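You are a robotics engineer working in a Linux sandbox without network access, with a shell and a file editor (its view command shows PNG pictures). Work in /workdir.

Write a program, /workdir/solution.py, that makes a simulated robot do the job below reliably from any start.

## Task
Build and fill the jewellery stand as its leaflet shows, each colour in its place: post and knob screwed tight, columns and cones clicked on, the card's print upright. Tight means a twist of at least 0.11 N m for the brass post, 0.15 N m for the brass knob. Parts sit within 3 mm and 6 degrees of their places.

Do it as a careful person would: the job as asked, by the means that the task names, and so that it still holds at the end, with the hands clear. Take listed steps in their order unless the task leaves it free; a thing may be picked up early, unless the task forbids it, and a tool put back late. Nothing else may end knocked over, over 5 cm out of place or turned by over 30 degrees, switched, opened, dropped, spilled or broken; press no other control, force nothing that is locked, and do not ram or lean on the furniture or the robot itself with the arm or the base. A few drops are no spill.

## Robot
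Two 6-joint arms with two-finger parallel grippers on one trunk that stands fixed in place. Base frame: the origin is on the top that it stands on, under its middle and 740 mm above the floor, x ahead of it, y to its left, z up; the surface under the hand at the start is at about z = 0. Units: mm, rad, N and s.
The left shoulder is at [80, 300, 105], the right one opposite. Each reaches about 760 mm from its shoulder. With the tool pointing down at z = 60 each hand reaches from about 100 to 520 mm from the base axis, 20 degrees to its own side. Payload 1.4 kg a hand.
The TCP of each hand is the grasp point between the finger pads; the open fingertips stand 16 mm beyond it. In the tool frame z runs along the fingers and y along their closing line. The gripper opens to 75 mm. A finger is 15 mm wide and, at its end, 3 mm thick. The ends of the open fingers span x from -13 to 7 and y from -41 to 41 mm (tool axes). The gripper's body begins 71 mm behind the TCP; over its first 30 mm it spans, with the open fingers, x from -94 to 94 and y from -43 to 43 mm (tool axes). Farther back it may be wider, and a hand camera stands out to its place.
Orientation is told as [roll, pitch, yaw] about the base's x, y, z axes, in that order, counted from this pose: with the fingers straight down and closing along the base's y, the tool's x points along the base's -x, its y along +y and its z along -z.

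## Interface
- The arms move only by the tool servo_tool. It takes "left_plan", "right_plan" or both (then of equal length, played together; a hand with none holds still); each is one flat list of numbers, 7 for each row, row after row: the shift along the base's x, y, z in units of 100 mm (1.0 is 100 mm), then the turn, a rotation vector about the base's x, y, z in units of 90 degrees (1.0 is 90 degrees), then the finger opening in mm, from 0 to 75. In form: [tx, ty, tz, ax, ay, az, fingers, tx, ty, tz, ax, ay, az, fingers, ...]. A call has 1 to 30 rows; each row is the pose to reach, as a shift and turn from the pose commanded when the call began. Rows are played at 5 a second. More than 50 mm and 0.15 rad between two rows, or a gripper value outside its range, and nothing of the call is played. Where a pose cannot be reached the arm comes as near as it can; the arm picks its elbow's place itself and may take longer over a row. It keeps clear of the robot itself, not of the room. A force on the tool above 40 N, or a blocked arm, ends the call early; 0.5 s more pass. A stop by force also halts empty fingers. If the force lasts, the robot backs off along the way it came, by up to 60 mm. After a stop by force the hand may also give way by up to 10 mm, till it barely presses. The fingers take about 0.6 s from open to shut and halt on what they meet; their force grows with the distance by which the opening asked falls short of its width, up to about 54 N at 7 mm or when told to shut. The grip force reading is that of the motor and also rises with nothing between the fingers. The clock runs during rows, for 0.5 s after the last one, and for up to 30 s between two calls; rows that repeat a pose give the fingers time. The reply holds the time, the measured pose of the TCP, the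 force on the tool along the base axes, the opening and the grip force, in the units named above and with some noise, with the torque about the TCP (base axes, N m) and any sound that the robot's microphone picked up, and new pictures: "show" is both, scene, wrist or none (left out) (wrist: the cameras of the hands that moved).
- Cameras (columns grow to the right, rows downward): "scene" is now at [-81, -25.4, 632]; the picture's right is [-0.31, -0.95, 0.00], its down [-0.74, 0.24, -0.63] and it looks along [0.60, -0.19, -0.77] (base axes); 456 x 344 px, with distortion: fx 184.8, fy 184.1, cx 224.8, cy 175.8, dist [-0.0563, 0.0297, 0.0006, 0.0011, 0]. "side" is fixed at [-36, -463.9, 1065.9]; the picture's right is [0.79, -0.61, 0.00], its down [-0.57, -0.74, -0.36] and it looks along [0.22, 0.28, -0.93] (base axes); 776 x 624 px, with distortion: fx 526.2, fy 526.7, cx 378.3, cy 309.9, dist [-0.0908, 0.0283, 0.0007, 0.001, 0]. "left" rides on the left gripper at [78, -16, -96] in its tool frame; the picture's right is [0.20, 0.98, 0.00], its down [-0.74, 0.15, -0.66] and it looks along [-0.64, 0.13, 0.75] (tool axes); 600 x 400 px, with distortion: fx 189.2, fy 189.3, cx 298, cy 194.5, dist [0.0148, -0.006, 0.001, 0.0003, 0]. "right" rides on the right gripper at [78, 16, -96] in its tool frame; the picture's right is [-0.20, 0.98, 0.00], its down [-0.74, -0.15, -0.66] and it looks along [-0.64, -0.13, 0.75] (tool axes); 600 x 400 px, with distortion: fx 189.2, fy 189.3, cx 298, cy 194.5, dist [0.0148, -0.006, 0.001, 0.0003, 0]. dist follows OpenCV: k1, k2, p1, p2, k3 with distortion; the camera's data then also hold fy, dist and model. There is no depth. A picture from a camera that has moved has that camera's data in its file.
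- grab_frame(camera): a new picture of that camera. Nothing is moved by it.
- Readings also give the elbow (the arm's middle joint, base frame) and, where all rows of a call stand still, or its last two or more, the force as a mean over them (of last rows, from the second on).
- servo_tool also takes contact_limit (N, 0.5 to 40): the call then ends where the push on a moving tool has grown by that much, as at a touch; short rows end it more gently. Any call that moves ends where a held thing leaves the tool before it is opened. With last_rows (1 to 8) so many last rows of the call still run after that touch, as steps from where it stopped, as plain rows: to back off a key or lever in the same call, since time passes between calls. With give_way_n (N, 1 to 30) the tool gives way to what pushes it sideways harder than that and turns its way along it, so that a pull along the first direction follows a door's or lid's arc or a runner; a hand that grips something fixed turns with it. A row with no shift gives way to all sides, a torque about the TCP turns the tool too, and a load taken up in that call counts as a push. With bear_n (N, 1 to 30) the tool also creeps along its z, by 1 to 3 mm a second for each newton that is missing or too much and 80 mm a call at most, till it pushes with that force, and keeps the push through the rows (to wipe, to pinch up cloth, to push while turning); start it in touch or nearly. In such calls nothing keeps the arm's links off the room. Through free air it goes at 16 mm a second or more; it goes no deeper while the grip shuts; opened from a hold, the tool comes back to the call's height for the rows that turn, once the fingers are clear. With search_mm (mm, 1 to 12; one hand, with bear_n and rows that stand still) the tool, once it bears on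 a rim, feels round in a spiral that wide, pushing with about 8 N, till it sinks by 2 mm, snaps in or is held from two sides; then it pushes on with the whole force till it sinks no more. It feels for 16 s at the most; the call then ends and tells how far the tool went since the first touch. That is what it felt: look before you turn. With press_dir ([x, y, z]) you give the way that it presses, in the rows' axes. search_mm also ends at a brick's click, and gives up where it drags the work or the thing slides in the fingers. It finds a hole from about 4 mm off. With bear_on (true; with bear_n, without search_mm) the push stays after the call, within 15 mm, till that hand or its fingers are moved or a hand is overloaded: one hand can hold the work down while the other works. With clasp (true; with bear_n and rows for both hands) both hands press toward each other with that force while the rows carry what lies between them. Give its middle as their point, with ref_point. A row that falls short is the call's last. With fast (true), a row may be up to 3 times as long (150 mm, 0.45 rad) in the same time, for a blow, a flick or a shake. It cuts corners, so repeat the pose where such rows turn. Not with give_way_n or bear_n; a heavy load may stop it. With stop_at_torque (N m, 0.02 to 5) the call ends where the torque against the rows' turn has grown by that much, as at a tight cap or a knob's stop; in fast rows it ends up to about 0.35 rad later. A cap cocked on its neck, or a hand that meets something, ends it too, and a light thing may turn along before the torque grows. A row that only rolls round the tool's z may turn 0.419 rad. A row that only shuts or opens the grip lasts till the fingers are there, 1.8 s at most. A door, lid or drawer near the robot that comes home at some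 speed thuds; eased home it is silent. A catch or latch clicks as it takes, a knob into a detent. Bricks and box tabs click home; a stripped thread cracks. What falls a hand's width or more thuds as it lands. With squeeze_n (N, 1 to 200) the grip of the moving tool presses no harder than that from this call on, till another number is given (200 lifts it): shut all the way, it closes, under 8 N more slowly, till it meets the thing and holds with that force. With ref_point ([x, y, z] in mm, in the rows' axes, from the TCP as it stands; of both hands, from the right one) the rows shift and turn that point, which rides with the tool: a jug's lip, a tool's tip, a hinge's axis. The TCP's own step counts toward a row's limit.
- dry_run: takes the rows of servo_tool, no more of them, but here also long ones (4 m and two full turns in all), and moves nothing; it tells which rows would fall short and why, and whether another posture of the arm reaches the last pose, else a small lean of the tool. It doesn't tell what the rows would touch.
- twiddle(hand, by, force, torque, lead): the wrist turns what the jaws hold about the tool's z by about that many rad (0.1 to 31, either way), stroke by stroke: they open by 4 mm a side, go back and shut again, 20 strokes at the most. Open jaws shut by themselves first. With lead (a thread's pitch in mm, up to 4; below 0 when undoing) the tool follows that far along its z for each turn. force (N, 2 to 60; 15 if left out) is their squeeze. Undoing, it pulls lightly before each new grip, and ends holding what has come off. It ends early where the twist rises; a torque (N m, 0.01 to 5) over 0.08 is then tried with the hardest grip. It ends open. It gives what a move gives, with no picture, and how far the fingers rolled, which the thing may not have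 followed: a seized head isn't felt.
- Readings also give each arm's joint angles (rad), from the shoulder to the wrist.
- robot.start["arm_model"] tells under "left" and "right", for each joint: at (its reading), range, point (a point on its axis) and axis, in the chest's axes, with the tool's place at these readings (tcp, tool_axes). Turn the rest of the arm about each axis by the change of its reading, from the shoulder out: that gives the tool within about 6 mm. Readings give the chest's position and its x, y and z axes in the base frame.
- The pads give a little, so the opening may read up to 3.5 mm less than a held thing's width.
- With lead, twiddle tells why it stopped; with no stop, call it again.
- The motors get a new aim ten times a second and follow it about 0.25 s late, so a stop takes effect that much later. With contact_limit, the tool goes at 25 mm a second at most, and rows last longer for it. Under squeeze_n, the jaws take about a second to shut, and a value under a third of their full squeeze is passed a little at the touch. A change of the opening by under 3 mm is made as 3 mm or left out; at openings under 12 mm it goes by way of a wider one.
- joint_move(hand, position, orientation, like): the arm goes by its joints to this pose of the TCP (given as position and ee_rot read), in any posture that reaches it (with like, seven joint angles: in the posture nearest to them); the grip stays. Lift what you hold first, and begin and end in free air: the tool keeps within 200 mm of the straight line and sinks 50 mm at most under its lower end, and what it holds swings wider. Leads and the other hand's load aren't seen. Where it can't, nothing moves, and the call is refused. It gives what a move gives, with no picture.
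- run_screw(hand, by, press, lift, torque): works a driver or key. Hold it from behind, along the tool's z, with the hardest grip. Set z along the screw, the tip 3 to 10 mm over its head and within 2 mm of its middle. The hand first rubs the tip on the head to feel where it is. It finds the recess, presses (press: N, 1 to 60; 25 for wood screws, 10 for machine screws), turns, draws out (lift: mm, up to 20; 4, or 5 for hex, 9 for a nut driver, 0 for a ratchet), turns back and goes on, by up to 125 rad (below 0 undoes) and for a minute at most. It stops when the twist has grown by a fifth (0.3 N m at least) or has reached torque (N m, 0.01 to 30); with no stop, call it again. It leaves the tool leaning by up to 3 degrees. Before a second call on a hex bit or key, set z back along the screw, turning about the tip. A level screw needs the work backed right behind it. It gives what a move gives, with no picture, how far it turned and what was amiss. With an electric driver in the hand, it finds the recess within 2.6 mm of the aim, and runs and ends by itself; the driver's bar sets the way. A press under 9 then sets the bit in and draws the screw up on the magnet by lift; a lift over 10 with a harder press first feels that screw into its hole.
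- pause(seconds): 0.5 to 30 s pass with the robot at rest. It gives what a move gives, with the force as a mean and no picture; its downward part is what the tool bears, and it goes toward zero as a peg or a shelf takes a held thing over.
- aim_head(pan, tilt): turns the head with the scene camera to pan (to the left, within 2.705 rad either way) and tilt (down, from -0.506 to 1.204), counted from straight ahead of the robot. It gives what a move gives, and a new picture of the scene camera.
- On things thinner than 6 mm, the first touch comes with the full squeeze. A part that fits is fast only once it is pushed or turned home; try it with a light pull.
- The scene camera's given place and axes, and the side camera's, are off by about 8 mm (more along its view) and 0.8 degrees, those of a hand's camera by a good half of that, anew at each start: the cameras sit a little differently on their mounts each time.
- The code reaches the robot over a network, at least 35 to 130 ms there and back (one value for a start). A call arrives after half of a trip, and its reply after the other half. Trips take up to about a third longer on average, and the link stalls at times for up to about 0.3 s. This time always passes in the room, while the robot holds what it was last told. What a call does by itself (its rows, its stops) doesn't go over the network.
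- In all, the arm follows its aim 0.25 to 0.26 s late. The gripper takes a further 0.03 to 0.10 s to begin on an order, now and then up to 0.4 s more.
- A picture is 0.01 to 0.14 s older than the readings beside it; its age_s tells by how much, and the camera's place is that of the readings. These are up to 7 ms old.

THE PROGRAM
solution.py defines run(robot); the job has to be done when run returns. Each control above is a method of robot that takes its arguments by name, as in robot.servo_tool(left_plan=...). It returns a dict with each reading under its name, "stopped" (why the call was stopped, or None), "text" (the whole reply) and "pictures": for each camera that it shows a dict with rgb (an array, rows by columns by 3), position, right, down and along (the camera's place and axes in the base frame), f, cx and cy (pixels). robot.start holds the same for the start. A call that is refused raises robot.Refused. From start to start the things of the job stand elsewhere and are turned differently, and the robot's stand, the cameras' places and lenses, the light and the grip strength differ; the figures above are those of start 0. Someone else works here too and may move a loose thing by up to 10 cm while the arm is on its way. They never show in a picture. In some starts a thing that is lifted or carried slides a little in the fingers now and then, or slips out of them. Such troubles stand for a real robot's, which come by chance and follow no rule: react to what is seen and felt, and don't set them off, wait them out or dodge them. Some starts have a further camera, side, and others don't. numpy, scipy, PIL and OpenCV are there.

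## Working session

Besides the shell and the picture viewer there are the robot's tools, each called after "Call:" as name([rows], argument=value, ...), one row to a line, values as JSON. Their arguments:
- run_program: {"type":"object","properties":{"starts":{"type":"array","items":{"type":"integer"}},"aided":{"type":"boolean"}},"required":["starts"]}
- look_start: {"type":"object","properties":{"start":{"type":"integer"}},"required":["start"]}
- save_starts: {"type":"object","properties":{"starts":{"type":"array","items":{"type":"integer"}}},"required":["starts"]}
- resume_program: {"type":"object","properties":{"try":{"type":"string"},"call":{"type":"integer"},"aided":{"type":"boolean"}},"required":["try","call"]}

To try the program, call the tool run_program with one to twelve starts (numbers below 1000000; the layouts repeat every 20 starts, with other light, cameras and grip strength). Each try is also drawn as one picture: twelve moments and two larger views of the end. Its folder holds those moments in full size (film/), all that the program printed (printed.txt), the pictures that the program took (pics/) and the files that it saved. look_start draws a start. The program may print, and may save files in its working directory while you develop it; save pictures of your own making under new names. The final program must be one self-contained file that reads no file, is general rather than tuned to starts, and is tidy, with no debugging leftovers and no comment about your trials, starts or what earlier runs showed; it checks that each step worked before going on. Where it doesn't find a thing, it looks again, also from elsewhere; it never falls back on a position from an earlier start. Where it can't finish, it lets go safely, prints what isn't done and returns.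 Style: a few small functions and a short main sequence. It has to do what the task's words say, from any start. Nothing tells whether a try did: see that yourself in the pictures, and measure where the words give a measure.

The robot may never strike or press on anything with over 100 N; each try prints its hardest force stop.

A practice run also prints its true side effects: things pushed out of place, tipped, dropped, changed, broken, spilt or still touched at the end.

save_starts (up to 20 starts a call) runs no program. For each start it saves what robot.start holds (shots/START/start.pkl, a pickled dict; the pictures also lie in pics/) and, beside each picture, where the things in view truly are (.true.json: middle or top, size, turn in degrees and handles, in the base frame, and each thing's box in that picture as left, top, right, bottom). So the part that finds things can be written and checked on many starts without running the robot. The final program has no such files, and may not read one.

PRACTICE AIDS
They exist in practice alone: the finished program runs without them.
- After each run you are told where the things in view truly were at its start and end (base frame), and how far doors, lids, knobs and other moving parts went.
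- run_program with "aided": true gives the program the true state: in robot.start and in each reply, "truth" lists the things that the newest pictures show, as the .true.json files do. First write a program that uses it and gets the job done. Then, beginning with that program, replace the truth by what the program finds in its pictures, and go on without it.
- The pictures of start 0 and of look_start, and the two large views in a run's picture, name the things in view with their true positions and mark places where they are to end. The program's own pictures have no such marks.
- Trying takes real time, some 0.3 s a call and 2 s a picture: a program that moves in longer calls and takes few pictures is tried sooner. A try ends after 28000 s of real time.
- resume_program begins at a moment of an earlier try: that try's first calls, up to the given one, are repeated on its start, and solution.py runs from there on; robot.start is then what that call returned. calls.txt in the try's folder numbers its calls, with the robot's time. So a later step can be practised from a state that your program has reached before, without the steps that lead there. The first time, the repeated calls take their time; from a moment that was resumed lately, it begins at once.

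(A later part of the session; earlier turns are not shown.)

```bash
cd /workdir && sed -n 621,1130p solution.py
```

```text
            continue
        for yaw in yaws:
            pose = (middle - about(2, yaw) @ level(thing.middle), about(2, yaw) @ thing.pose[1])
            points, normals = thing.at(pose).outline(eye, max(3, thing.shape.radius / 7))
            steps = view.contrast(thing.tint, view.project(points + offsets[:, None]), view.trace(points, normals)[1], 1.6)
            scores = steps.mean(1)
            found.append((scores.max(), (pose[0] + offsets[scores.argmax()], pose[1])))
    best = []
    for score, pose in sorted(found, key=lambda f: -f[0]):
        if score > 0.12 and all(np.linalg.norm(pose[0] - other[0]) > thing.shape.radius / 2 for other in best):
            best.append(pose)
    return best[:count]


# ---------------------------------------------------------------- the arms

JOINT_RANGE = np.array([(-2.5, 2.5), (-1.536, 2.06), (0.035, 3.054), (-1.536, 1.536), (-1.536, 1.536), (-2.06, 2.06)])
STIFFNESS = vec(80, 80, 80, 10, 10, 10) * 1000    # of the joints, in N mm a rad
TOUCH, YIELD = 3.5, 1.0    # N that tell a touch from the joints' friction, and mm by which the readings go on at it
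UPPER_ARM, FOREARM, FOREARM_ANGLE = 264.0, np.hypot(60, 245), np.arctan2(60, 245)
WRIST, TCP = 74.0, vec(44, 0, 166.2)
FEET = {"left": vec(60, 300, 0), "right": vec(60, -300, 0)}
# An arm's errors: offset and play of each joint, sag of three joints, shift and turn of the tool.
ARM_ERRORS = np.r_[[0] * 6, -0.0027, 0, 0, -0.001, -0.0015, -0.003, [0] * 9]
ARM_DOUBT = np.r_[[0.025] * 6, 0.001, 0.0015, 0.0015, 0.002, 0.002, 0.004, 0.006, 0.006, 0.015, [1.5] * 3, [0.005] * 3]


def forward(q):
    """Pose of the TCP from the arm's foot, for one set of joint angles or an array of them."""
    q1, q2, q3, q4, q5, q6 = np.moveaxis(q, -1, 0)
    links = [(UPPER_ARM, q2), (FOREARM, q2 + q3 - FOREARM_ANGLE), (WRIST, q2 + q3 + q4)]
    out, up = 20 + sum(n * np.sin(a) for n, a in links), 105 + sum(n * np.cos(a) for n, a in links)
    R = about(2, q1) @ about(1, q2 + q3 + q4) @ about(0, q5) @ about(2, q6)
    return np.stack([out * np.cos(q1), out * np.sin(q1), up], -1) + R @ TCP, R


def backward(position, R):
    """Joint angles for a pose from the arm's foot, or for an array of poses; nan where it is too far."""
    x, y, z = np.moveaxis(position - R @ TCP, -1, 0)
    q1 = np.arctan2(y, x)
    M = about(2, -q1) @ R
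    pitch = np.arctan2(M[..., 0, 2], M[..., 2, 2]) % (2 * np.pi)
    out, up = np.hypot(x, y) - 20 - WRIST * np.sin(pitch), z - 105 - WRIST * np.cos(pitch)
    cosine = (out ** 2 + up ** 2 - UPPER_ARM ** 2 - FOREARM ** 2) / (2 * UPPER_ARM * FOREARM)
    bend = np.arccos(np.where(np.abs(cosine) < 1, cosine, np.nan))
    q2 = np.arctan2(out, up) - np.arctan2(FOREARM * np.sin(bend), UPPER_ARM + FOREARM * np.cos(bend))
    q3 = bend + FOREARM_ANGLE
    q5, q6 = -np.arcsin(np.clip(M[..., 1, 2], -1, 1)), np.arctan2(M[..., 1, 0], M[..., 1, 1])
    return np.stack([q1, q2, q3, pitch - q2 - q3, q5, q6], -1)


def leeway(q):
    """How far joint angles are from the nearest limit or a stretched elbow; below 0 where out of reach."""
    room = np.minimum(q - JOINT_RANGE[:, 0], JOINT_RANGE[:, 1] - q).min(-1)
    return np.nan_to_num(np.minimum(room, (q[..., 2] - FOREARM_ANGLE - 0.3) / 3), nan=-1)


def friction(q):
    """How far each joint stays behind its aim."""
    return vec(6.3, 7 + 0.03 * np.hypot(*forward(q)[0][:2]), 13.5, 11.5, 9.3, 10) / 1000


def joint_errors(q, sense, errors):
    """What is to be added to the readings q; sense tells which way each joint last moved."""
    elbow, forearm, hand = (np.sin(q[..., 1:n].sum(-1)) for n in (2, 3, 4))
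    zero = 0 * elbow
    sag = np.stack([zero, errors[12] * (elbow + forearm - 1), errors[13] * (forearm - 1), errors[14] * hand, zero, zero], -1)
    return errors[:6] + errors[6:12] * sense + sag


def spaced(aims, pace, count=None):
    """Aims along the way through these, at most pace mm and a small turn apart; or so many of them."""
    fine = np.vstack([aims[0]] + [np.linspace(a, b, 25)[1:] for a, b in zip(aims, aims[1:])])
    positions, axes = forward(fine)
    turns = np.linalg.norm(np.diff(axes, axis=0), axis=(1, 2)) / np.sqrt(2)
    length = np.cumsum(np.maximum(np.linalg.norm(np.diff(positions, axis=0), axis=1) / pace, turns / 0.125) + 1e-9)
    marks = np.linspace(0, length[-1], 1 + (count or 1 + int(length[-1])))[1:]
    return list(np.array([np.interp(marks, np.r_[0, length], joint) for joint in fine.T]).T)


class Arm:
    """One arm: where it truly is, and moves that allow for its errors and its friction."""

    def __init__(self, robot, side):
        self.robot, self.side, self.foot = robot, side, FEET[side]
        self.errors, self.opening = ARM_ERRORS, 75
        self.clicked = False    # whether a click was heard since it last took something
        self.held = self.gripped = None    # the thing in the tool frame: as last seen, and as it was taken
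        self.origin = None    # the pose from which that was taken
        self.stance, self.shunned = None, []    # the pose at which it works, and those that have led to trouble
        self.note(robot.start)
        self.aim, self.bias = self.q.copy(), np.zeros(6)
        self.mount = compose(inverse(self.read_pose), View(robot.start["pictures"][side]).pose)

    def note(self, reply):
        roll, pitch, yaw = reply[self.side + "_ee_rot"]
        R = about(2, yaw) @ about(1, pitch) @ about(0, roll) @ about(1, np.pi)
        self.read_pose = (np.array(reply[self.side + "_position"], float), R)
        self.q = backward(self.read_pose[0] - self.foot, R)
        self.width, self.reply = reply[self.side + "_grip_width"], reply
        self.clicked |= "snap" in reply["text"]
        return reply

    @property
    def sense(self):
        return np.clip((self.aim - self.bias - self.q) / 0.008, -1, 1)

    def pose_at(self, q, sense=0.0, errors=None):
        """The tool's true pose at these readings."""
        errors = self.errors if errors is None else errors
        position, R = forward(q + joint_errors(q, sense, errors))
        return self.foot + position + R @ errors[15:18], R @ rot(errors[18:])

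    @property
    def pose(self):
        return self.pose_at(self.q, self.sense)

    @property
    def angles(self):
        """The readings without the joints' play."""
        return self.q + self.errors[6:12] * self.sense

    def joints_for(self, pose):
        """The angles at which the tool truly has this pose, or these poses."""
        R = pose[1] @ rot(self.errors[18:]).T
        q = backward(pose[0] - self.foot - R @ self.errors[15:18], R)
        return q - joint_errors(q, 0, self.errors)

    def plan(self, aims):
        steps = [difference(forward(aim), forward(self.aim)) for aim in aims]
        rows = [np.r_[step[:3] / 100, step[3:] / (np.pi / 2), self.opening] for step in steps]
        return {self.side + "_plan": np.concatenate(rows).tolist()}

    def can_go(self, corners, beyond):
        """Whether the robot finds this way, and then these readings, within reach and clear of itself."""
        aims = spaced([self.aim] + corners, 40, 30 - len(beyond)) + list(beyond)
        return not np.isnan(aims).any() and "short" not in self.robot.dry_run(**self.plan(aims))["text"]

    def send(self, aims, pace=40.0, rest=1, **options):
        """Plays these aims of the joints as rows, at pace mm a row at most."""
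        rows = spaced([self.aim] + aims, pace) + [aims[-1]] * rest
        while rows:
            now, rows = rows[:30], rows[30:]
            wanted = {key: value for key, value in options.items() if key != "show" or not rows}
            reply = self.note(self.robot.servo_tool(**self.plan(now), **wanted))
            self.aim = now[-1]
            if reply["stopped"] or "out of reach" in reply["text"]:
                self.forget_aim()
                if "torque" in str(reply["stopped"]):
                    break
                if reply["stopped"] or len(rows) > rest or np.abs(aims[-1] - self.q).max() > 0.08:
                    raise Trouble(reply["stopped"] or "the arm fell short")
                break
        return reply

    def forget_aim(self):
        """After the robot has changed the aim by itself, puts the aim where the arm is."""
        position, orientation, like = (self.reply[self.side + key] for key in ("_position", "_ee_rot", "_joint angles"))
        self.aim = self.q
        with contextlib.suppress(self.robot.Refused):
            self.note(self.robot.joint_move(hand=self.side, position=position, orientation=orientation, like=like))

    def follow(self, path, touch=False, **options):
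        """Goes through these readings, each joint's aim ahead by its friction; in free air it learns what is left."""
        aims, at, way = [self.aim], self.angles, np.zeros(6)
        for q in path:
            moves = np.abs(q - at) > 0.002
            way, at = np.where(moves, np.sign(q - at), way), np.where(moves, q, at)
            aims.append(np.where(moves, q + self.bias + way * (friction(q) - self.errors[6:12]), aims[-1]))
        reply = self.send(aims[1:], **options)
        if not touch and self.aim is aims[-1]:
            if reply[self.side + "_force"][2] > 3 * TOUCH and difference(forward(self.angles), forward(at))[2] > 6:
                raise Trouble("something holds the hand up")
            self.bias = np.clip(self.bias + 0.6 * np.abs(way) * (at - self.angles), -0.03, 0.03)
        return reply

    def line(self, pose, step=8.0):
        """Readings along the straight way to a pose."""
        change = difference(pose, self.pose)
        count = 1 + int(max(np.linalg.norm(change[:3]) / step, np.linalg.norm(change[3:]) / 0.08))
        poses = [nudged(self.pose, change * k / count) for k in range(1, count + 1)]
        path = self.joints_for(stacked(poses))
        if leeway(path).min() < -0.02:
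            raise Trouble("a pose is out of reach")
        return path

    def slide(self, pose, **options):
        return self.follow(self.line(pose), **options)

    def miss(self, pose, point=(0, 0, 0)):
        """How far a point of the tool is from where it would be at this pose."""
        return apply(self.pose, point) - apply(pose, point)

    def settle(self, pose, point=(0, 0, 0), within=0.9):
        """Corrects the tool's place till a point of it is where it would be at this pose."""
        for _ in range(5):
            if np.linalg.norm(self.miss(pose, point) * [1, 1, 0.5]) < within:
                break
            self.slide(pose)

    def trim(self, pose, point):
        """Takes out what is left of a sideways miss with the wrist, whose steps are finer than the arm's."""
        wrist = np.eye(6)[3:5]
        for _ in range(8):
            miss = self.miss(pose, point)[:2]
            if np.hypot(*miss) < 0.55:
                break
            levers = slopes(lambda turn: apply(self.pose_at(self.q + turn @ wrist), point)[:2], 2)
            self.follow([self.angles - np.linalg.solve(levers, miss) @ wrist])

    def sink(self, pose, heights, point=(0, 0, 0), give=4.0):
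        """Lowers a point of the tool through these heights above a pose, till it is held up by more than give mm.

        Returns the height at which it touches.
        """
        reached = np.inf
        for height in heights:
            self.slide(lifted(pose, height), pace=5, touch=True)
            before, reached = reached, self.miss(pose, point)[2]
            if reached > max(before - 1, height + give) and self.reply[self.side + "_force"][2] > TOUCH:
                break
        return reached + YIELD

    def straining(self, q, point=(0, 0, 0), force=0.0, torque=0.0):
        """The aim that, at these readings, presses a point of the tool down (N) and twists it clockwise (N m)."""
        def work(change):
            moved = forward(q + change)
            return -force * apply(moved, point)[2] - 1000 * torque * difference(moved, forward(q))[5]

        return q + self.bias + slopes(work, 6) / STIFFNESS

    def exert(self, q, **load):
        return self.send([self.straining(q, **load)], pace=6, rest=3)

    def relax(self, **options):
        return self.send([self.q + self.bias], **options)

    def grip(self, opening, **options):
        self.opening = opening
        return self.send([self.aim], rest=3, **options)

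    def balls(self, opening=None):
        """Balls (x, y, z, radius) that stand for the hand and what it holds, in the tool frame."""
        balls = [(x, y, -81, 10) for x in np.linspace(-84, -3, 5) for y in (-33, 0, 33)]
        balls += [(x, y, -97, 20) for x in (-74, -44, -13) for y in (-23, 23)]
        balls += [(-44, 0, z, 38) for z in (-125, -165, -205)] + [(30, 0, -108, 16), (78, self.mount[0][1], -103, 25)]
        for z, count in ((14, 2), (5, 3), (-6, 4), (-18, 5), (-31, 5), (-44, 6), (-57, 6)):
            r = np.interp(-z, (-16, 15, 52), (2.5, 6.5, 22)) / 2
            y = (self.opening if opening is None else opening) / 2 + r
            balls += [(x, s * y, z, r) for x in np.linspace(7 - r, 1.1 * z - 25.6 + r, count) for s in (1, -1)]
        return np.array(balls, float)

    def view(self):
        """The hand camera's picture in the last reply, or a new one."""
        pictures = self.reply["pictures"] or self.robot.grab_frame(camera=self.side)["pictures"]
        view = View(pictures[self.side], compose(self.pose, self.mount))
        view.hide_hand(self.mount, self.width, 4)
        view.arm, view.q, view.sense = self, self.q, self.sense
        return view

    def camera_at(self, view, errors=None):
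        return compose(self.pose_at(view.q, view.sense, errors), self.mount)

    def fit_mount(self, views):
        """Finds where the camera sits on the hand from how the open fingers show in these views."""
        jaws, doubt = [Thing("jaws", Jaws(self.width), "dark")], spread(3, 3, 3, 0.005, 0.005, 0.005)
        bare = [View(view.picture, self.mount) for view in views]
        start = np.median([seek(view, jaws, ORIGIN, doubt, (3, 2, 1.5)) for view in bare], 0)
        fits = [Fit(view, jaws, ORIGIN, doubt, reaches=(3, 2, 2), start=start) for view in bare]
        change = np.average([fit.change for fit in fits], 0, [fit.share ** 4 + 1e-9 for fit in fits])
        self.mount = compose(inverse(nudged(ORIGIN, change)), self.mount)
        for view in views:
            view.hide_hand(self.mount, self.width, 4)


class Gauge:
    """A Kalman filter over the base's place and the errors of both arms, fed with the hand cameras' pictures."""

    def __init__(self, arms):
        self.arms, self.base = arms, None
        self.doubt = spread(0, 0, 0, *ARM_DOUBT, *ARM_DOUBT)

    def guess_base(self, pose):
        self.base, self.doubt[:3], self.doubt[:, :3] = pose, 0, 0
        self.doubt[:3, :3] = spread(15, 15, 0.03)

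    def changed(self, change):
        base = nudged(self.base, vec(change[0], change[1], 0, 0, 0, change[2]))
        return base, {arm: arm.errors + part for arm, part in zip(self.arms, np.split(change[3:], 2))}

    def measure(self, view, pieces, others=(), landmark=None):
        """Fits the base in a view, or else pieces that stand about at the pose landmark, and learns from it.

        Returns their pose as this view shows it, or None.
        """
        arm, pose = view.arm, landmark or self.base
        camera = view.pose = arm.camera_at(view)

        def apparent(change):
            base, errors = self.changed(change[6:])
            true = nudged(arm.camera_at(view, errors[arm]), change[:6])
            return difference(compose(compose(camera, inverse(true)), landmark or base), pose)

        self.doubt[:3, :3] += spread(0.3, 0.3, 0.0015)
        shake, H = np.split(slopes(apparent, 6 + len(self.doubt)), [6], axis=1)
        doubt = H @ self.doubt @ H.T + shake @ spread(0.7, 0.7, 0.7, 0.003, 0.003, 0.003) @ shake.T
        if landmark:
            doubt += spread(3, 3, 3, 0.05, 0.05, 0.05)
        fit = Fit(view, pieces, pose, doubt, others) if np.trace(doubt[:3, :3]) < 5 ** 2 else None
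        if not fit or fit.share < 0.6:
            other = Fit(view, pieces, pose, doubt, others, start=seek(view, pieces, pose, doubt))
            fit = fit if fit and other.matched.sum() < 1.1 * fit.matched.sum() else other
        if not self.convincing(fit, doubt):
            return None
        gain = self.doubt @ H.T @ np.linalg.inv(doubt)
        self.doubt = self.doubt - gain @ (doubt - fit.doubt) @ gain.T
        self.base, errors = self.changed(gain @ fit.change)
        for each in self.arms:
            each.errors = errors[each]
        view.pose = arm.camera_at(view)
        return compose(compose(view.pose, inverse(camera)), fit.pose)

    @staticmethod
    def convincing(fit, doubt):
        """Whether enough of the first piece and of the others match; an unlikely change has to match better."""
        if fit.matched[0] < 18 or (len(fit.matched) > 1 and fit.matched[1:].sum() < 25):
            return False
        surprise = fit.change @ np.linalg.solve(doubt, fit.change)
        return surprise < 60 and fit.share > (0.3 if surprise < 20 and np.trace(doubt[:3, :3]) < 5 ** 2 else 0.45)


# ---------------------------------------------------------------- ways through the air

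def clearance(poses, balls, things, floor=0.0):
    """For each pose, the least gap between the balls that it carries and the things or the table; 40 at most."""
    centres = poses[0][:, None] + balls[:, :3] @ poses[1].transpose(0, 2, 1)
    radii = np.broadcast_to(balls[:, 3], centres.shape[:2])
    gaps = np.minimum(centres[..., 2] - radii - floor, 40)
    for thing in things:
        size = np.hypot(thing.shape.radius, thing.shape.height / 2) + 40 + radii
        near = ((centres - thing.middle) ** 2).sum(-1) < size ** 2
        if near.any():
            gaps[near] = np.minimum(gaps[near], thing.distance(centres[near]) - radii[near])
    return gaps.min(1)


def raised(arm, pose, height):
    """Readings for the pose lifted to a height; it leans out and draws in as much as that takes."""
    out, radius = unit(level(pose[0] - arm.foot)), np.linalg.norm(level(pose[0] - arm.foot))
    options = sorted(itertools.product(np.arange(0, 1.2, 0.07), np.linspace(0, 1, 6)), key=sum)
    poses = [(arm.foot + out * max(radius + pull * (260 - radius), 190) + UP * max(pose[0][2], height),
              rot(-tilt * np.cross(UP, out)) @ pose[1]) for tilt, pull in options]
    q = arm.joints_for(stacked(poses))
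    return q[np.argmax(np.minimum(leeway(q), 0.06))]


def route(arm, goal, things, ceiling):
    """The corners of a low way to the goal that passes over the ceiling, and how much room it lacks among the things."""
    balls = np.vstack([arm.balls(), arm.held.balls]) if arm.held else arm.balls()
    best = None, np.inf
    for height in ceiling + balls[:, 2].max() + np.arange(0, 250, 40):
        corners = [raised(arm, pose, height) for pose in (arm.pose, goal) if pose[0][2] < height]
        corners = [arm.q] + corners + [arm.joints_for(goal)]
        if np.isnan(corners).any():
            continue
        poses = arm.pose_at(np.array([arm.q] + spaced(corners, 8)))
        gaps = clearance(poses, balls, things)
        gone = np.r_[0, np.cumsum(np.linalg.norm(np.diff(poses[0], axis=0), axis=1))]
        wanted = np.minimum(np.minimum(gaps[0] + 0.15 * gone, gaps[-1] + 0.15 * (gone[-1] - gone)), 25)
        lack = (wanted - gaps).max() + 1000 * (gaps.min() < 0.3 * min(gaps[0], gaps[-1]) - 2)
        if lack < best[1] - 2:
            best = corners[1:], lack
        if lack < 2:
            break
    return best


def viewpoints(arm, target, things, turn, lean, height):
    """Free tool poses with the target in view of the camera, those most like the one described first.

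    Those that look at it across the arm's own shoulder come late.
    """
    changes = np.array(list(itertools.product(np.arange(-4, 5) * 0.3, np.arange(-4, 5) * 0.13, np.arange(-3, 4) * 25)))
    yaws, leans, heights = (changes + [turn + np.arctan2(*(target - arm.foot)[1::-1]), lean, height]).T
    back = (heights - target[2]) * np.tan(np.minimum(leans, 0.9) + 0.33)
    R, eyes = hand_axes(yaws, leans), np.c_[target[0] - back * np.cos(yaws), target[1] - back * np.sin(yaws), heights]
    passing = target + (eyes - target) * np.minimum(150 / heights, 1)[:, None]
    costs = ((changes / [0.6, 0.2, 50]) ** 2).sum(1) + np.maximum(75 - np.linalg.norm(level(passing - arm.foot), axis=1), 0) / 2
    costs[leeway(arm.joints_for((eyes - R @ arm.mount[0], R))) < 0.06] = 100
    balls = np.vstack([arm.balls(), arm.held.balls]) if arm.held else arm.balls()
    poses = ranked(list(zip(eyes - R @ arm.mount[0], R)), costs)
    return (pose for pose in poses if clearance(stacked([pose]), balls, things)[0] > 25)


def stance_costs(arm, poses, rise, opening, things):
    """What speaks against each of these tool poses when it is come to from rise above; 100 rules it out."""
    poses = stacked(poses)
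    low, high = (arm.joints_for(over(poses, height)) for height in (0, rise))
    room = np.minimum(leeway(low), leeway(high))
    gaps = np.min([clearance(over(poses, height), arm.balls(opening), things, -100)
                   for height in np.linspace(0, rise, 4)], 0)
    failures = sum((np.linalg.norm(poses[0] - position, axis=1) < 30) & (np.linalg.norm(poses[1] - R, axis=(1, 2)) < 0.35)
                   for position, R in arm.shunned)
    return (0.5 * np.nan_to_num(low[:, 5]) ** 2 + 0.03 * np.maximum(18 - gaps, 0) ** 2 + 100 * (gaps < 1)
            + 30 * np.maximum(0.14 - room, 0) + 100 * (room < 0.04) + 4 * failures)


def ranked(poses, costs):
    return [poses[i] for i in np.argsort(costs) if costs[i] < 100]


# ---------------------------------------------------------------- the workplace

TABLE = (vec(0, -800), vec(660, 360))
LOOKOUTS = [vec(x, y, 0) for y in (-630, -460, -280, -100, 60, 220) for x in (170, 340, 510)]
# Looks for calibration, as turn, lean and height of the camera.
ROUND_THE_BASE = [(0, 0.3, 300), (-0.9, 0.15, 250), (-1.4, 0.35, 230), (0, 0, 240), (1.4, 0.35, 230), (0.8, 0.15, 250)]
ROUND_THE_BANGLES = [(0, 0.3, 320), (-0.9, 0.3, 260), (0.9, 0.3, 260), (0, 0.15, 220)]


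def surroundings():
    """The robot's own parts, and what lies beyond the table's sides."""
    things = [Thing("mast", Lathe([(45, 0), (45, 50), (25, 50), (25, 600)]), "black")]
    for foot in FEET.values():
        things += [Thing("plate", Block(72, 200, 0, 4), None, foot), Thing("shoulder", Lathe([(42, 0), (42, 130)]), "black", foot)]
    return things + [Thing("room", Block(900, 100, 0, 600), None, (400, y, 0)) for y in (495, -930)]


def cap_at_foot(view, column):
    """Whether a column is fitted the wrong way round, so that its brass cap shows where its foot is to be."""
    face = apply(column.pose, list(itertools.product((-8, 0, 8), (-8, 0, 8), [0])))
    facing = unit(column.pose[0] - view.pose[0]) @ column.pose[1][:, 2] > 0.3
    return facing and sample(view.likeness("brass"), view.project(face)).mean() > 0.2


class Cell:
    """What is known of the table: the base with what is built on it, the loose parts and the fixtures."""

    def __init__(self, robot):
        self.robot, self.left, self.right = robot, Arm(robot, "left"), Arm(robot, "right")
        self.built, self.loose, self.fixtures = bare_base(), kit(), surroundings()
        self.gauge, self.arm = Gauge([self.right, self.left]), self.left
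        self.hover = 0.0    # the height from which the working hand has come down

    def things(self, without=None):
        stand = [piece.carried(self.gauge.base) for piece in self.built] if self.gauge.base else []
        return stand + [thing for part in self.loose if part is not without for thing in part.things()] + self.fixtures

    def part_at(self, piece):
        """The loose part that was last seen about the place of this piece of the stand, if any."""
        spot = apply(self.gauge.base, piece.pose[0])
        return next((part for part in self.loose if part.piece(piece.name) and part.pose
                     and np.linalg.norm(level(part.pose[0] - spot)) < 15), None)

    def take(self, part, piece):
        part.pieces.remove(piece)
        if not part.pieces:
            self.loose.remove(part)

    def give_back(self, arm, dropped=False):
        """Counts the part that an arm held as loose again: where it stands, or about where it has fallen."""
        thing = arm.held.carried(arm.pose)
        dropped = dropped or bool(thing.tilt > 0.15)
        part = Part(thing.at(ORIGIN), pose=(level(thing.middle) if dropped else thing.pose[0], about(2, yaw_of(thing.pose[1]))))
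        part.origin, part.dropped, part.found, part.fast, arm.held = arm.origin, dropped, not dropped, arm.clicked, None
        self.loose.insert(0, part)
        return part

    # ------------------------------------------------------------ moving

    def arm_for(self, spot):
        return self.left if spot[1] > 0 and np.linalg.norm(spot - self.right.foot) > 450 else self.right

    def use(self, arm):
        """Makes this arm the working one. The other, whose stops have reset both aims, goes out of its way."""
        if arm is not self.arm:
            self.park()
            arm.note(self.arm.reply)
            arm.forget_aim()
        self.arm = arm

    def park(self):
        yaw = 0.2 if self.arm is self.left else -1.0
        self.reach([(self.arm.foot + about(2, yaw) @ vec(260, 0, 215), hand_axes(yaw, 0.5))])

    def way_to(self, stance, rise, force):
        """The corners of a way to rise above a tool pose, and what speaks against it; 100 rules it out.

        There has to be room to go down from there and to press with this force, if possible with some to spare.
        """
        arm = self.arm
        near = [thing.top for part in self.loose for thing in part.things()
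                if min(np.linalg.norm(thing.pose[0] - pose[0]) for pose in (stance, arm.pose)) < 280]
        for ceiling in (max(near, default=0) + 12, 185):
            corners, lack = route(arm, over(stance, rise), self.things(), ceiling)
            for spare in (6, 0) if lack < 100 else ():
                inward = stance[0] - spare * unit(level(stance[0] - arm.foot)), stance[1]
                beyond = list(arm.joints_for(stacked([over(inward, rise), inward])))
                beyond += [arm.straining(beyond[-1], arm.held.pose[0], force)] if force else []
                if arm.can_go(corners, beyond):
                    return corners, max(lack, 0) + 3 * (6 - spare)
        return None, 100

    def reach(self, stances, rise=0.0, force=0.0, **options):
        """Travels to rise above the first of these tool poses that is open to the robot, and returns that pose."""
        ways, self.hover = [], 0.0
        for stance in itertools.islice(stances, 300):
            ways.append((stance, *self.way_to(stance, rise, force)))
            if ways[-1][2] < 8 or sum(way[2] < 100 for way in ways) > 25:
                break
```

```bash
cd /workdir && sed -n 1131,1560p solution.py
```

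```text
        stance, corners, cost = min(ways, key=lambda way: way[2] // 4, default=(None, None, 100))
        if cost >= 100:
            raise Trouble("the arm finds no way")
        self.arm.follow(corners, **options)
        self.arm.stance, self.hover = stance, stance[0][2] + rise
        return stance

    def withdraw(self, **options):
        """Lifts the hand back to the height from which it came down, straight if it can."""
        arm, top = self.arm, over(self.arm.pose, max(self.hover - self.arm.pose[0][2], 0))
        straight = leeway(arm.joints_for(top)) > 0
        arm.follow(arm.line(top) if straight else [raised(arm, arm.pose, self.hover)], pace=10, **options)

    def look(self, arm, spot, turn=0.0, lean=0.15, height=280.0):
        self.use(arm)
        self.reach(viewpoints(arm, spot, self.things(), turn, lean, height), show="wrist")
        return arm.view()

    # ------------------------------------------------------------ the base

    def guess_base(self):
        """Finds the base roughly with the head's camera, and returns that view."""
        for pan in (-0.3, -0.7, 0.1):
            view = View(self.robot.aim_head(pan=pan, tilt=0.95)["pictures"]["scene"])
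            poses = scan(view, self.built[0], *TABLE, np.radians(np.arange(-138, -41, 6))) + [self.gauge.base]
            fits = [locate(view, self.built, pose, spread(45, 45, 1e-3, 1e-5, 1e-5, 0.1)) for pose in poses if pose]
            best = max(fits, key=lambda fit: fit.matched.sum(), default=None)
            if best and best.share > 0.4:
                self.gauge.guess_base(best.pose)
                return view
        raise Trouble("the base is not in sight")

    def find_leaflet(self, view):
        leaflet = Thing("leaflet", LEAFLET, "light", (0, 0, 137), about(2, -np.pi / 2) @ about(0, np.pi / 3))
        poses = scan(view, leaflet, vec(450, -500), vec(800, 100), np.radians([-9, -6, -3, 0, 3, 6, 9]), 2)
        fits = [Fit(view, [leaflet.at(ORIGIN)], pose, spread(10, 10, 3, 0.01, 0.02, 0.05)) for pose in poses]
        self.fixtures += [leaflet.at(fit.pose) for fit in fits if fit.share > 0.6][:1]

    def sight_base(self, view, others=()):
        """The base's pose as the view shows it, judged by the pieces that have no play."""
        firm = [piece for piece in self.built if piece.shape not in (DISH, KNOB, BANGLE, RING, CARD)]
        cover = [piece.carried(self.gauge.base) for piece in self.built if piece not in firm]
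        return self.gauge.measure(view, firm, cover + list(others))

    def check_base(self):
        """Makes sure of the base's place, and finds it anew if it has been moved."""
        for turn in (0, 0.7, -0.7):
            if self.sight_base(self.look(self.right, self.gauge.base[0], turn, 0.3, 320)):
                return
            self.park()
            self.guess_base()
        raise Trouble("the base is not in sight")

    # ------------------------------------------------------------ the loose parts

    def survey(self):
        """Calibrates the right arm on the base and the left one on the bangles, and finds the loose parts."""
        for arm in (self.right, self.left):
            arm.follow([raised(arm, arm.pose, 200)])
        self.find_leaflet(self.guess_base())
        unseen = Thing("unseen parts", Block(640, 1160, 0, 90), None, (360, -200, 0))
        self.fixtures.append(unseen)
        try:
            views = [self.look(self.right, self.gauge.base[0], *angle) for angle in ROUND_THE_BASE]
            views += [self.look(self.right, vec(x, y, 0), height=320)
                      for x, y in ((170, -430), (300, -630), (480, -480), (320, 20))]
        finally:
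            self.fixtures.remove(unseen)
        self.right.fit_mount(views)
        if sum(bool(self.sight_base(view)) for view in views[:len(ROUND_THE_BASE)]) < 4:
            raise Trouble("the right arm could not be calibrated")
        self.search(views)
        bangles = [part for part in self.loose if part.found and part.pieces[0].shape is BANGLE]
        views = [self.look(self.left, vec(320, 50, 0), *angle) for angle in ROUND_THE_BANGLES]
        views += [self.look(self.left, vec(x, y, 0), height=300) for x, y in ((180, 120), (450, 180))]
        self.left.fit_mount(views)
        for view, part in itertools.product(views, bangles):
            self.gauge.measure(view, part.pieces, self.things(part), part.pose)
        self.search(views)

    def standing(self, view, part):
        """Fits of a part that stands on the table, at the places where the view seems to show it."""
        first = part.pieces[0]
        yaws = np.radians(np.arange(0, 360, 10)) if isinstance(first.shape, Block) else np.zeros(1)
        for (position, R), turn in itertools.product(scan(view, first, *TABLE, yaws[:18]), yaws[::18]):
            yield Fit(view, part.pieces, (position, about(2, turn) @ R), spread(4, 4, 1, 0.004, 0.004, 0.08), self.things(part))

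    def tumbled(self, view, part):
        """Fits of a part where it was before, and where it may stand, lie or lean on the table or on the base."""
        piece, others, base = part.pieces[0], self.things(part), self.gauge.base[0][:2]
        slab, steady = self.built[0].carried(self.gauge.base), [0] + TILTS.get(piece.shape, [])
        for pose in filter(None, (part.origin, part.pose)):
            fit = locate(view, [piece], pose, piece.at(pose).doubt(4, 1.5, 0.03 * piece.at(pose).fallen + 0.004, 0.08), others)
            fit.weight = 1 if min(abs(piece.at(pose).tilt - tilt) for tilt in steady) < 0.15 else 0.85
            yield fit
        for tilt, floor in itertools.product(steady + ASLANT.get(piece.shape, []), (0, TOP)):
            corners = (base - [110, 165], base + [110, 165]) if floor else TABLE
            yaws = np.linspace(0, 2 * np.pi, max(12, int(piece.shape.height / 3)) if 0 < tilt < 3 else 1, endpoint=False)
            for pose in scan(view, piece.resting(tilt, floor), *corners, yaws, 3):
                for slack in (0.03, 0.01) if tilt in steady else (0.2, 0.08):
                    fit = Fit(view, [piece], pose, piece.at(pose).doubt(4, 1.5, slack * bool(tilt) + 0.004, 0.15), others)
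                    pose = lifted(fit.pose, floor - piece.at(fit.pose).bottom)
                fit.weight = 1 if tilt in steady else 0.85
                if not floor or slab.distance(level(piece.at(pose).middle) + UP * TOP) < 3:
                    yield fit

    def credible(self, view, part, fit):
        """Whether a fit shows enough of a part, at a place where there is room for it and it was not sought in vain."""
        thing, others = part.pieces[0].at(fit.pose), self.things(part)
        if fit.share < 0.55 or sum(np.linalg.norm(fit.pose[0] - phantom) < 20 for phantom in part.phantoms) > 1:
            return False
        if (np.clip(thing.middle[:2], *TABLE) != thing.middle[:2]).any() or thing.shape is COLUMN and cap_at_foot(view, thing):
            return False
        room = min(other.distance(level(thing.middle) + UP * (thing.bottom + 4)) for other in others if other.tint)
        return room > (1 if part.dropped else min(thing.shape.radius, 35) - 8) and share_in_view(view, thing, others) > 0.4

    def evidence(self, views, part, fit):
        """What speaks for a fit. A part that was dropped has to fit all the views."""
        if not part.dropped:
            return fit.evidence
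        doubt = part.pieces[0].at(fit.pose).doubt(2, 1, 0.03, 0.06)
        return fit.weight * sum(Fit(view, part.pieces, fit.pose, doubt, self.things(part)).evidence for view in views)

    def search(self, views, parts=None):
        """Looks in these views for these parts, or for all whose place is unknown."""
        for view in views:
            view.pose = view.arm.camera_at(view)
        for part in parts or [part for part in self.loose if not part.found]:
            sightings = self.tumbled if part.dropped else self.standing
            fits = [fit for view in views for fit in sightings(view, part) if self.credible(view, part, fit)]
            scores = [self.evidence(views, part, fit) for fit in fits]
            for view in views:
                view.maps.clear()
            part.found = max(scores, default=0) > 0.5 * np.sqrt(part.pieces[0].shape.radius * part.pieces[0].shape.height)
            if part.found:
                part.pose = fits[np.argmax(scores)].pose

    def sight(self, view, part, doubt, upward):
        """Corrects a part's pose, known within so many mm sideways and upward, from a view; tells whether it was there."""
        if part.pinned:
            return True
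        thing = part.things()[0]
        tilt, turn = (0.04, 0.08) if thing.fallen else (0.004, doubt / 200)
        fit = locate(view, part.pieces, part.pose, thing.doubt(doubt, upward, tilt, turn), self.things(part))
        if fit.share < 0.4:
            part.lose()
        else:
            part.pose = fit.pose
        return part.found

    def review(self, view):
        """Brings the loose parts up to date from a view."""
        for part in self.loose:
            if part.found and np.linalg.norm(part.pose[0] - view.pose[0]) < 430:
                if share_in_view(view, part.things()[0], self.things(part)) > 0.6:
                    self.sight(view, part, 10, 1.5)
        if not all(part.found for part in self.loose):
            self.search([view])

    def confirm(self, part, name):
        """Looks at a part where it was seen, from two sides if it was dropped; tells whether it is there."""
        spot = part.piece(name).carried(part.pose).middle
        arm, foot = self.arm_for(spot), part.piece(name).carried(part.pose).pose[0]
        if part.dropped:
            height = 160 + part.pieces[0].shape.height
            self.search([self.look(arm, spot, turn, height=height) for turn in (0.7, -0.7)], [part])
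            part.phantoms += [part.pose[0]] * (not part.found)
        else:
            self.review(self.look(arm, foot, 0.8 * (len(part.phantoms) % 2)))
        return part.found and np.linalg.norm(part.piece(name).carried(part.pose).middle - spot) < 25

    def find(self, name):
        """A loose part with a piece of this name, just seen by the arm that is to take it."""
        parts = [part for part in self.loose if part.piece(name)]
        parts = [part for part in parts if part.dropped] or parts
        last = next((part.pose for part in parts if part.pose), self.arm.pose)[0]
        spots = [level(part.origin[0]) for part in parts if part.dropped and part.origin] + [level(last)]
        spots += sorted(LOOKOUTS, key=lambda spot: np.linalg.norm(spot - last))
        for turn, lookout in itertools.product((0, 0.8), spots):
            if not any(part.found for part in parts):
                self.review(self.look(self.arm_for(lookout), lookout, turn))
            for _ in range(3):
                part = next((part for part in parts if part.found), None)
                if part and self.confirm(part, name):
                    return part
        for part in parts:
            part.phantoms.clear()
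            part.dropped = len(part.pieces) == 1
        raise Trouble(f"the {name} is not to be found")


# ---------------------------------------------------------------- taking and letting go

class Grip:
    """How a kind of part is held.

    The pads meet it at this height, where it is width thick, and the fingertips go depth below that.
    The fingers come to it with this opening. If it has fallen over, they take it at its waist.
    """

    def __init__(self, height, depth, width, opening, waist=0.0):
        self.height, self.depth, self.width, self.opening, self.waist = height, depth, width, opening, waist

    def tool(self, foot, yaw, lean):
        """The tool's pose on a part that stands at foot; higher, if the hand would meet the table."""
        R = hand_axes(yaw, lean)
        pad = UP * (16 - (self.depth - 6 * abs(np.sin(lean))) / np.cos(lean))
        return foot + UP * max(self.height, HEADROOM + R[2] @ pad - underside(R)) - R @ pad, R


GRIPS = {POST: Grip(87.5, 14, 21.3, 50, 50), DISH: Grip(10, 8, 72, 75, 9), KNOB: Grip(24, 13, 25, 45, 24),
         COLUMN: Grip(50, 16, 49.4, 75, 40), BANGLE: Grip(8, 6.5, 70, 75, 8), CONE: Grip(22, 8.5, 13.4, 40, 5),
         RING: Grip(5, 3.8, 23, 42, 5), CARD: Grip(36, 10, 3, 24)}
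CONE_NECK = Grip(33, 8.5, 13, 40)    # where the hand cannot get lower, close to its own shoulder
LEANS = np.arange(-9, 9) * 0.1
HEADROOM = 7.0     # mm that the gripper's body stays above the table
BEST_LEAN = 0.2    # puts the fingertips straight under the wrist, so that pressing does not bend it


def underside(R):
    """How high the lowest point of the gripper's body and the camera is above the TCP, at these tool axes."""
    return min(R[2] @ vec(-94, 0, -61), R[2] @ vec(78, 0, -103) - 25)


def grip_for(thing):
    """The grip on a thing as it stands or lies, and the foot that this grip counts from."""
    grip = GRIPS[thing.shape]
    if not thing.fallen:
        cramped = thing.shape is CONE and np.linalg.norm(thing.pose[0] - FEET["right"]) < 110
        return CONE_NECK if cramped else grip, thing.pose[0]
    waist, (radii, levels) = apply(thing.pose, UP * grip.waist), thing.shape.profile.T
    height, width = waist[2] - thing.bottom, 2 * np.interp(grip.waist, levels, radii)
    return Grip(height, min(height - 1.5, 12), width, grip.opening), waist - UP * height


def yaws_for(thing):
    """The yaws at which the fingers can close on a thing: across a card, or across the axis of a part that lies."""
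    if thing.shape is CARD:
        return yaw_of(thing.pose[1]) + vec(0, np.pi)
    if thing.fallen and thing.tilt < np.pi - 0.25:
        return np.arctan2(*thing.pose[1][1::-1, 2]) + vec(0, np.pi)
    return np.radians(np.arange(0, 360, 15))


def rise_over(thing):
    """How far the hand has to be above its grip on a thing for the fingertips to be level with the top."""
    grip = grip_for(thing)[0]
    return thing.top - thing.bottom - grip.height + grip.depth


def costs_on(cell, arm, thing, poses, rise):
    """The stance costs of tool poses on a thing; the thing and what it rests on are no obstacles."""
    grip, foot = grip_for(thing)
    obstacles = [other for other in cell.things() if other.distance(foot) > 5]
    return stance_costs(arm, poses, rise, grip.opening, obstacles)


def upright_lean(held):
    """The tool's lean at which the held part is upright."""
    return np.arctan2(-held.pose[1][0, 2], -held.pose[1][2, 2])


def resting_lean(held):
    """The lean that rests the held part on the table as near to upright as the hand allows, and the tilt that is left."""
    leans, points = np.r_[upright_lean(held), np.arange(-1, 1.2, 0.04)], held.balls[:, :3]
    free = [lean for lean, R in zip(leans, hand_axes(0, leans)) if underside(R) > (points @ R[2]).min() + 4 and abs(lean) < 1.2]
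    return min(((lean, abs(wrap(lean - leans[0]))) for lean in free), key=lambda option: option[1], default=(0.0, np.pi))


def grips_on(cell, arm, thing, rise):
    """All tool poses that grip a thing, and their costs by lean and yaw. One that has fallen has to be turned up by them."""
    grip, foot = grip_for(thing)
    poses = [grip.tool(foot, yaw, lean) for lean in LEANS for yaw in yaws_for(thing)]
    costs = costs_on(cell, arm, thing, poses, rise)
    if thing.fallen or grip.height < 15:
        costs += [100 * (position[2] + underside(R) < foot[2] + HEADROOM + 0.1) for position, R in poses]
    if thing.fallen:
        costs += [25 * resting_lean(thing.carried(inverse(pose)))[1] for pose in poses]
    return poses, costs.reshape(len(LEANS), -1) + 3 * np.abs(LEANS - BEST_LEAN)[:, None]


def tool_for(held, seat, yaw):
    """The tool pose, heading about along yaw, that stands the held part upright on a seat."""
    R = hand_axes(yaw, upright_lean(held))
    R = rot(np.cross(R @ held.pose[1][:, 2], seat[1][:, 2])) @ R
    if held.shape is CARD:
        R = about(2, wrap(2 * (yaw_of(seat[1]) - yaw_of(R @ held.pose[1]))) / 2) @ R
    return seat[0] - R @ held.pose[0], R


def ways_to_stand(cell, seat, rise):
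    """The tool poses that stand the held part on a seat, the best first."""
    thing = cell.arm.held.at(seat)
    poses = [tool_for(cell.arm.held, seat, yaw) for yaw in yaws_for(thing)]
    return ranked(poses, costs_on(cell, cell.arm, thing, poses, rise))


def sight_held(cell, view):
    """Finds how the part sits in the hand. Returns how far it has slid in the fingers, and how well it was seen."""
    arm = view.arm
    tool = compose(view.pose, inverse(arm.mount))
    axes = np.kron(np.eye(2), tool[1])
    near, far = (axes @ spread(1.5 * k, 0.5, 1.5 * k, 0.012, 0.03 * k, 0.012) @ axes.T for k in (1, 3))
    fit = Fit(view, [arm.gripped], tool, near, cell.things())
    sunk = (0, 14, 28) if fit.share < 0.8 and arm.held.shape in (POST, COLUMN, CONE) else (0,)
    wide = max((locate(view, [arm.gripped], lifted(tool, -depth), far, cell.things()) for depth in sunk),
               key=lambda other: other.share * other.matched[0])
    slid = wide.share > max(0.6, fit.share + 0.15) and wide.matched[0] > fit.matched[0] + 8
    if slid or fit.matched[0] > 10:
        arm.held = arm.gripped.carried(compose(inverse(tool), (wide if slid else fit).pose))
    if slid:
        arm.gripped = arm.held
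    return slid * np.linalg.norm(wide.pose[0] - tool[0]), (wide if slid else fit).share


def close_in(cell, part, piece, stance):
    """Goes by sight to just above the grip on a piece, and returns that grip."""
    arm, (yaw, lean) = cell.arm, heading(stance[1])
    for doubt in (6, 2, 2, 2):
        before = part.pose[0]
        if not cell.sight(arm.view(), part, doubt, min(doubt, 3)):
            raise Trouble(f"the {piece.name} is not where it was")
        thing, steady = piece.carried(part.pose), doubt == 2 and np.linalg.norm(part.pose[0] - before) < 3.5
        grip, foot = grip_for(thing)
        stance = grip.tool(foot, min(yaws_for(thing), key=lambda other: abs(wrap(other - yaw))), lean)
        arm.slide(over(stance, rise_over(thing) + 4), pace=10, show="none" if steady else "wrist")
        if steady:
            break
    arm.settle(over(stance, rise_over(thing) + 4), within=float(np.clip((grip.opening - grip.width) / 6, 0.6, 1.2)))
    return stance


def go_down(arm, part, piece, stance, on_floor):
    """Lowers the open fingers round a piece. Beside a flat one they feel for the floor, which corrects its place."""
    thing = piece.carried(part.pose)
    grip = grip_for(thing)[0]
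    if on_floor and grip.height < 16:
        felt = arm.sink(stance, np.arange(rise_over(thing), -20, -3)) + grip.height - grip.depth
        if felt > 10:
            raise Trouble(f"the fingers do not get down beside the {piece.name}")
        ray = unit(apply(stance, arm.mount[0]) - thing.middle)
        shift = felt * (UP + level(ray) * ray[2] / (ray[2] ** 2 + 0.06))
        stance, part.pose = ((pose[0] + shift, pose[1]) for pose in (stance, part.pose))
    else:
        arm.slide(stance, pace=6, touch=True)
    if arm.miss(stance)[2] < grip.depth:
        arm.settle(stance, within=2)
    if arm.miss(stance)[2] > 4:
        raise Trouble(f"the fingers do not get down beside the {piece.name}")


def grasp(cell, part, piece):
    """Shuts the fingers on a piece and lifts it."""
    arm, thing = cell.arm, piece.carried(part.pose)
    grip, (position, R) = grip_for(thing)[0], thing.carried(inverse(arm.pose)).pose
    arm.grip(0, squeeze_n=200)
    if not max(grip.width - 4.5, 0.8) < arm.width < grip.width + 2:
        arm.grip(grip.opening)
        raise Trouble(f"the fingers have not got the {piece.name}")
    arm.held = arm.gripped = piece.at((position * [1, 0, 1], about(1, np.arctan2(R[0, 2], R[2, 2]))))
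    arm.origin, arm.clicked = thing.pose, False
    cell.take(part, piece)
    cell.withdraw(show="wrist")


def make_room(cell, thing):
    """Sets aside the nearest loose part that stands close by a fallen thing; tells whether there was one."""
    options = [(part.things()[0].distance(thing.middle), part, step) for part in cell.loose for step in leaflet_steps()
               if part.found and part.pieces[0].name == step.piece.name and not part.things()[0].fallen]
    gap, part, step = min(options, key=lambda option: option[0], default=(np.inf, None, None))
    if gap < 70:
        pick(cell, step, part)
        if cell.arm.held:
            set_aside(cell)
    return gap < 70


def pick(cell, step, part):
    """Takes up the part for a step, if possible with a grip that also suits its place.

    One that had fallen over, or that hangs by a poor grip, is stood on the table instead.
    """
    arm, piece = cell.arm, part.piece(step.piece.name)
    thing, on_place = piece.carried(part.pose), part is cell.part_at(step.piece)
    rise = max(rise_over(thing) + 10, step.rise * on_place)
    poses, costs = grips_on(cell, arm, thing, rise)
    if arm is cell.right and not thing.fallen:
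        later = grips_on(cell, arm, step.piece.carried(cell.gauge.base), step.rise)[1]
        costs += np.minimum(later.min(1, keepdims=True), 30)
    if costs.min() >= 100:
        if thing.fallen and make_room(cell, thing):
            return
        part.lose()
    arm.opening = GRIPS[piece.shape].opening
    stance = close_in(cell, part, piece, cell.reach(ranked(poses, costs.ravel()), rise, show="wrist"))
    go_down(arm, part, piece, stance, not on_place)
    grasp(cell, part, piece)
    slid, seen = sight_held(cell, arm.view())
    if thing.fallen or (part.dropped and seen < 0.4):
        set_aside(cell)
        cell.loose[0].dropped = True
    elif slid > 15 and thing.bottom < 5 and not part.pieces:
        put_down(cell, level(thing.pose[0]), heading(stance[1])[0])


def lower(arm, stance, top, bottom):
    """Lowers the held part, in small steps near these two heights above a pose. Returns the height at which it touches."""
    heights = [height for height in np.arange(top - 3, bottom - 10, -3.0) if not bottom + 8 < height < top - 13]
    return arm.sink(stance, heights, arm.held.pose[0], 2.5 if arm.held.shape is POST else 3.5)


def let_go(cell):
    """Opens the hand on a part that stands, and lifts it clear."""
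    arm = cell.arm
    arm.relax()
    part = cell.give_back(arm)
    arm.grip(GRIPS[part.pieces[0].shape].opening)
    cell.withdraw(show="wrist")


def resting_pose(held, spot, yaw):
    """The tool pose that rests the held part on a spot of the table."""
    R = hand_axes(yaw, resting_lean(held)[0])
    thing = held.carried((np.zeros(3), R))
    return spot - level(thing.middle) - UP * thing.bottom, R


def put_down(cell, spot, yaw):
    """Lowers the held part onto the table, and lets go of it."""
    arm, stance = cell.arm, resting_pose(cell.arm.held, spot, yaw)
```

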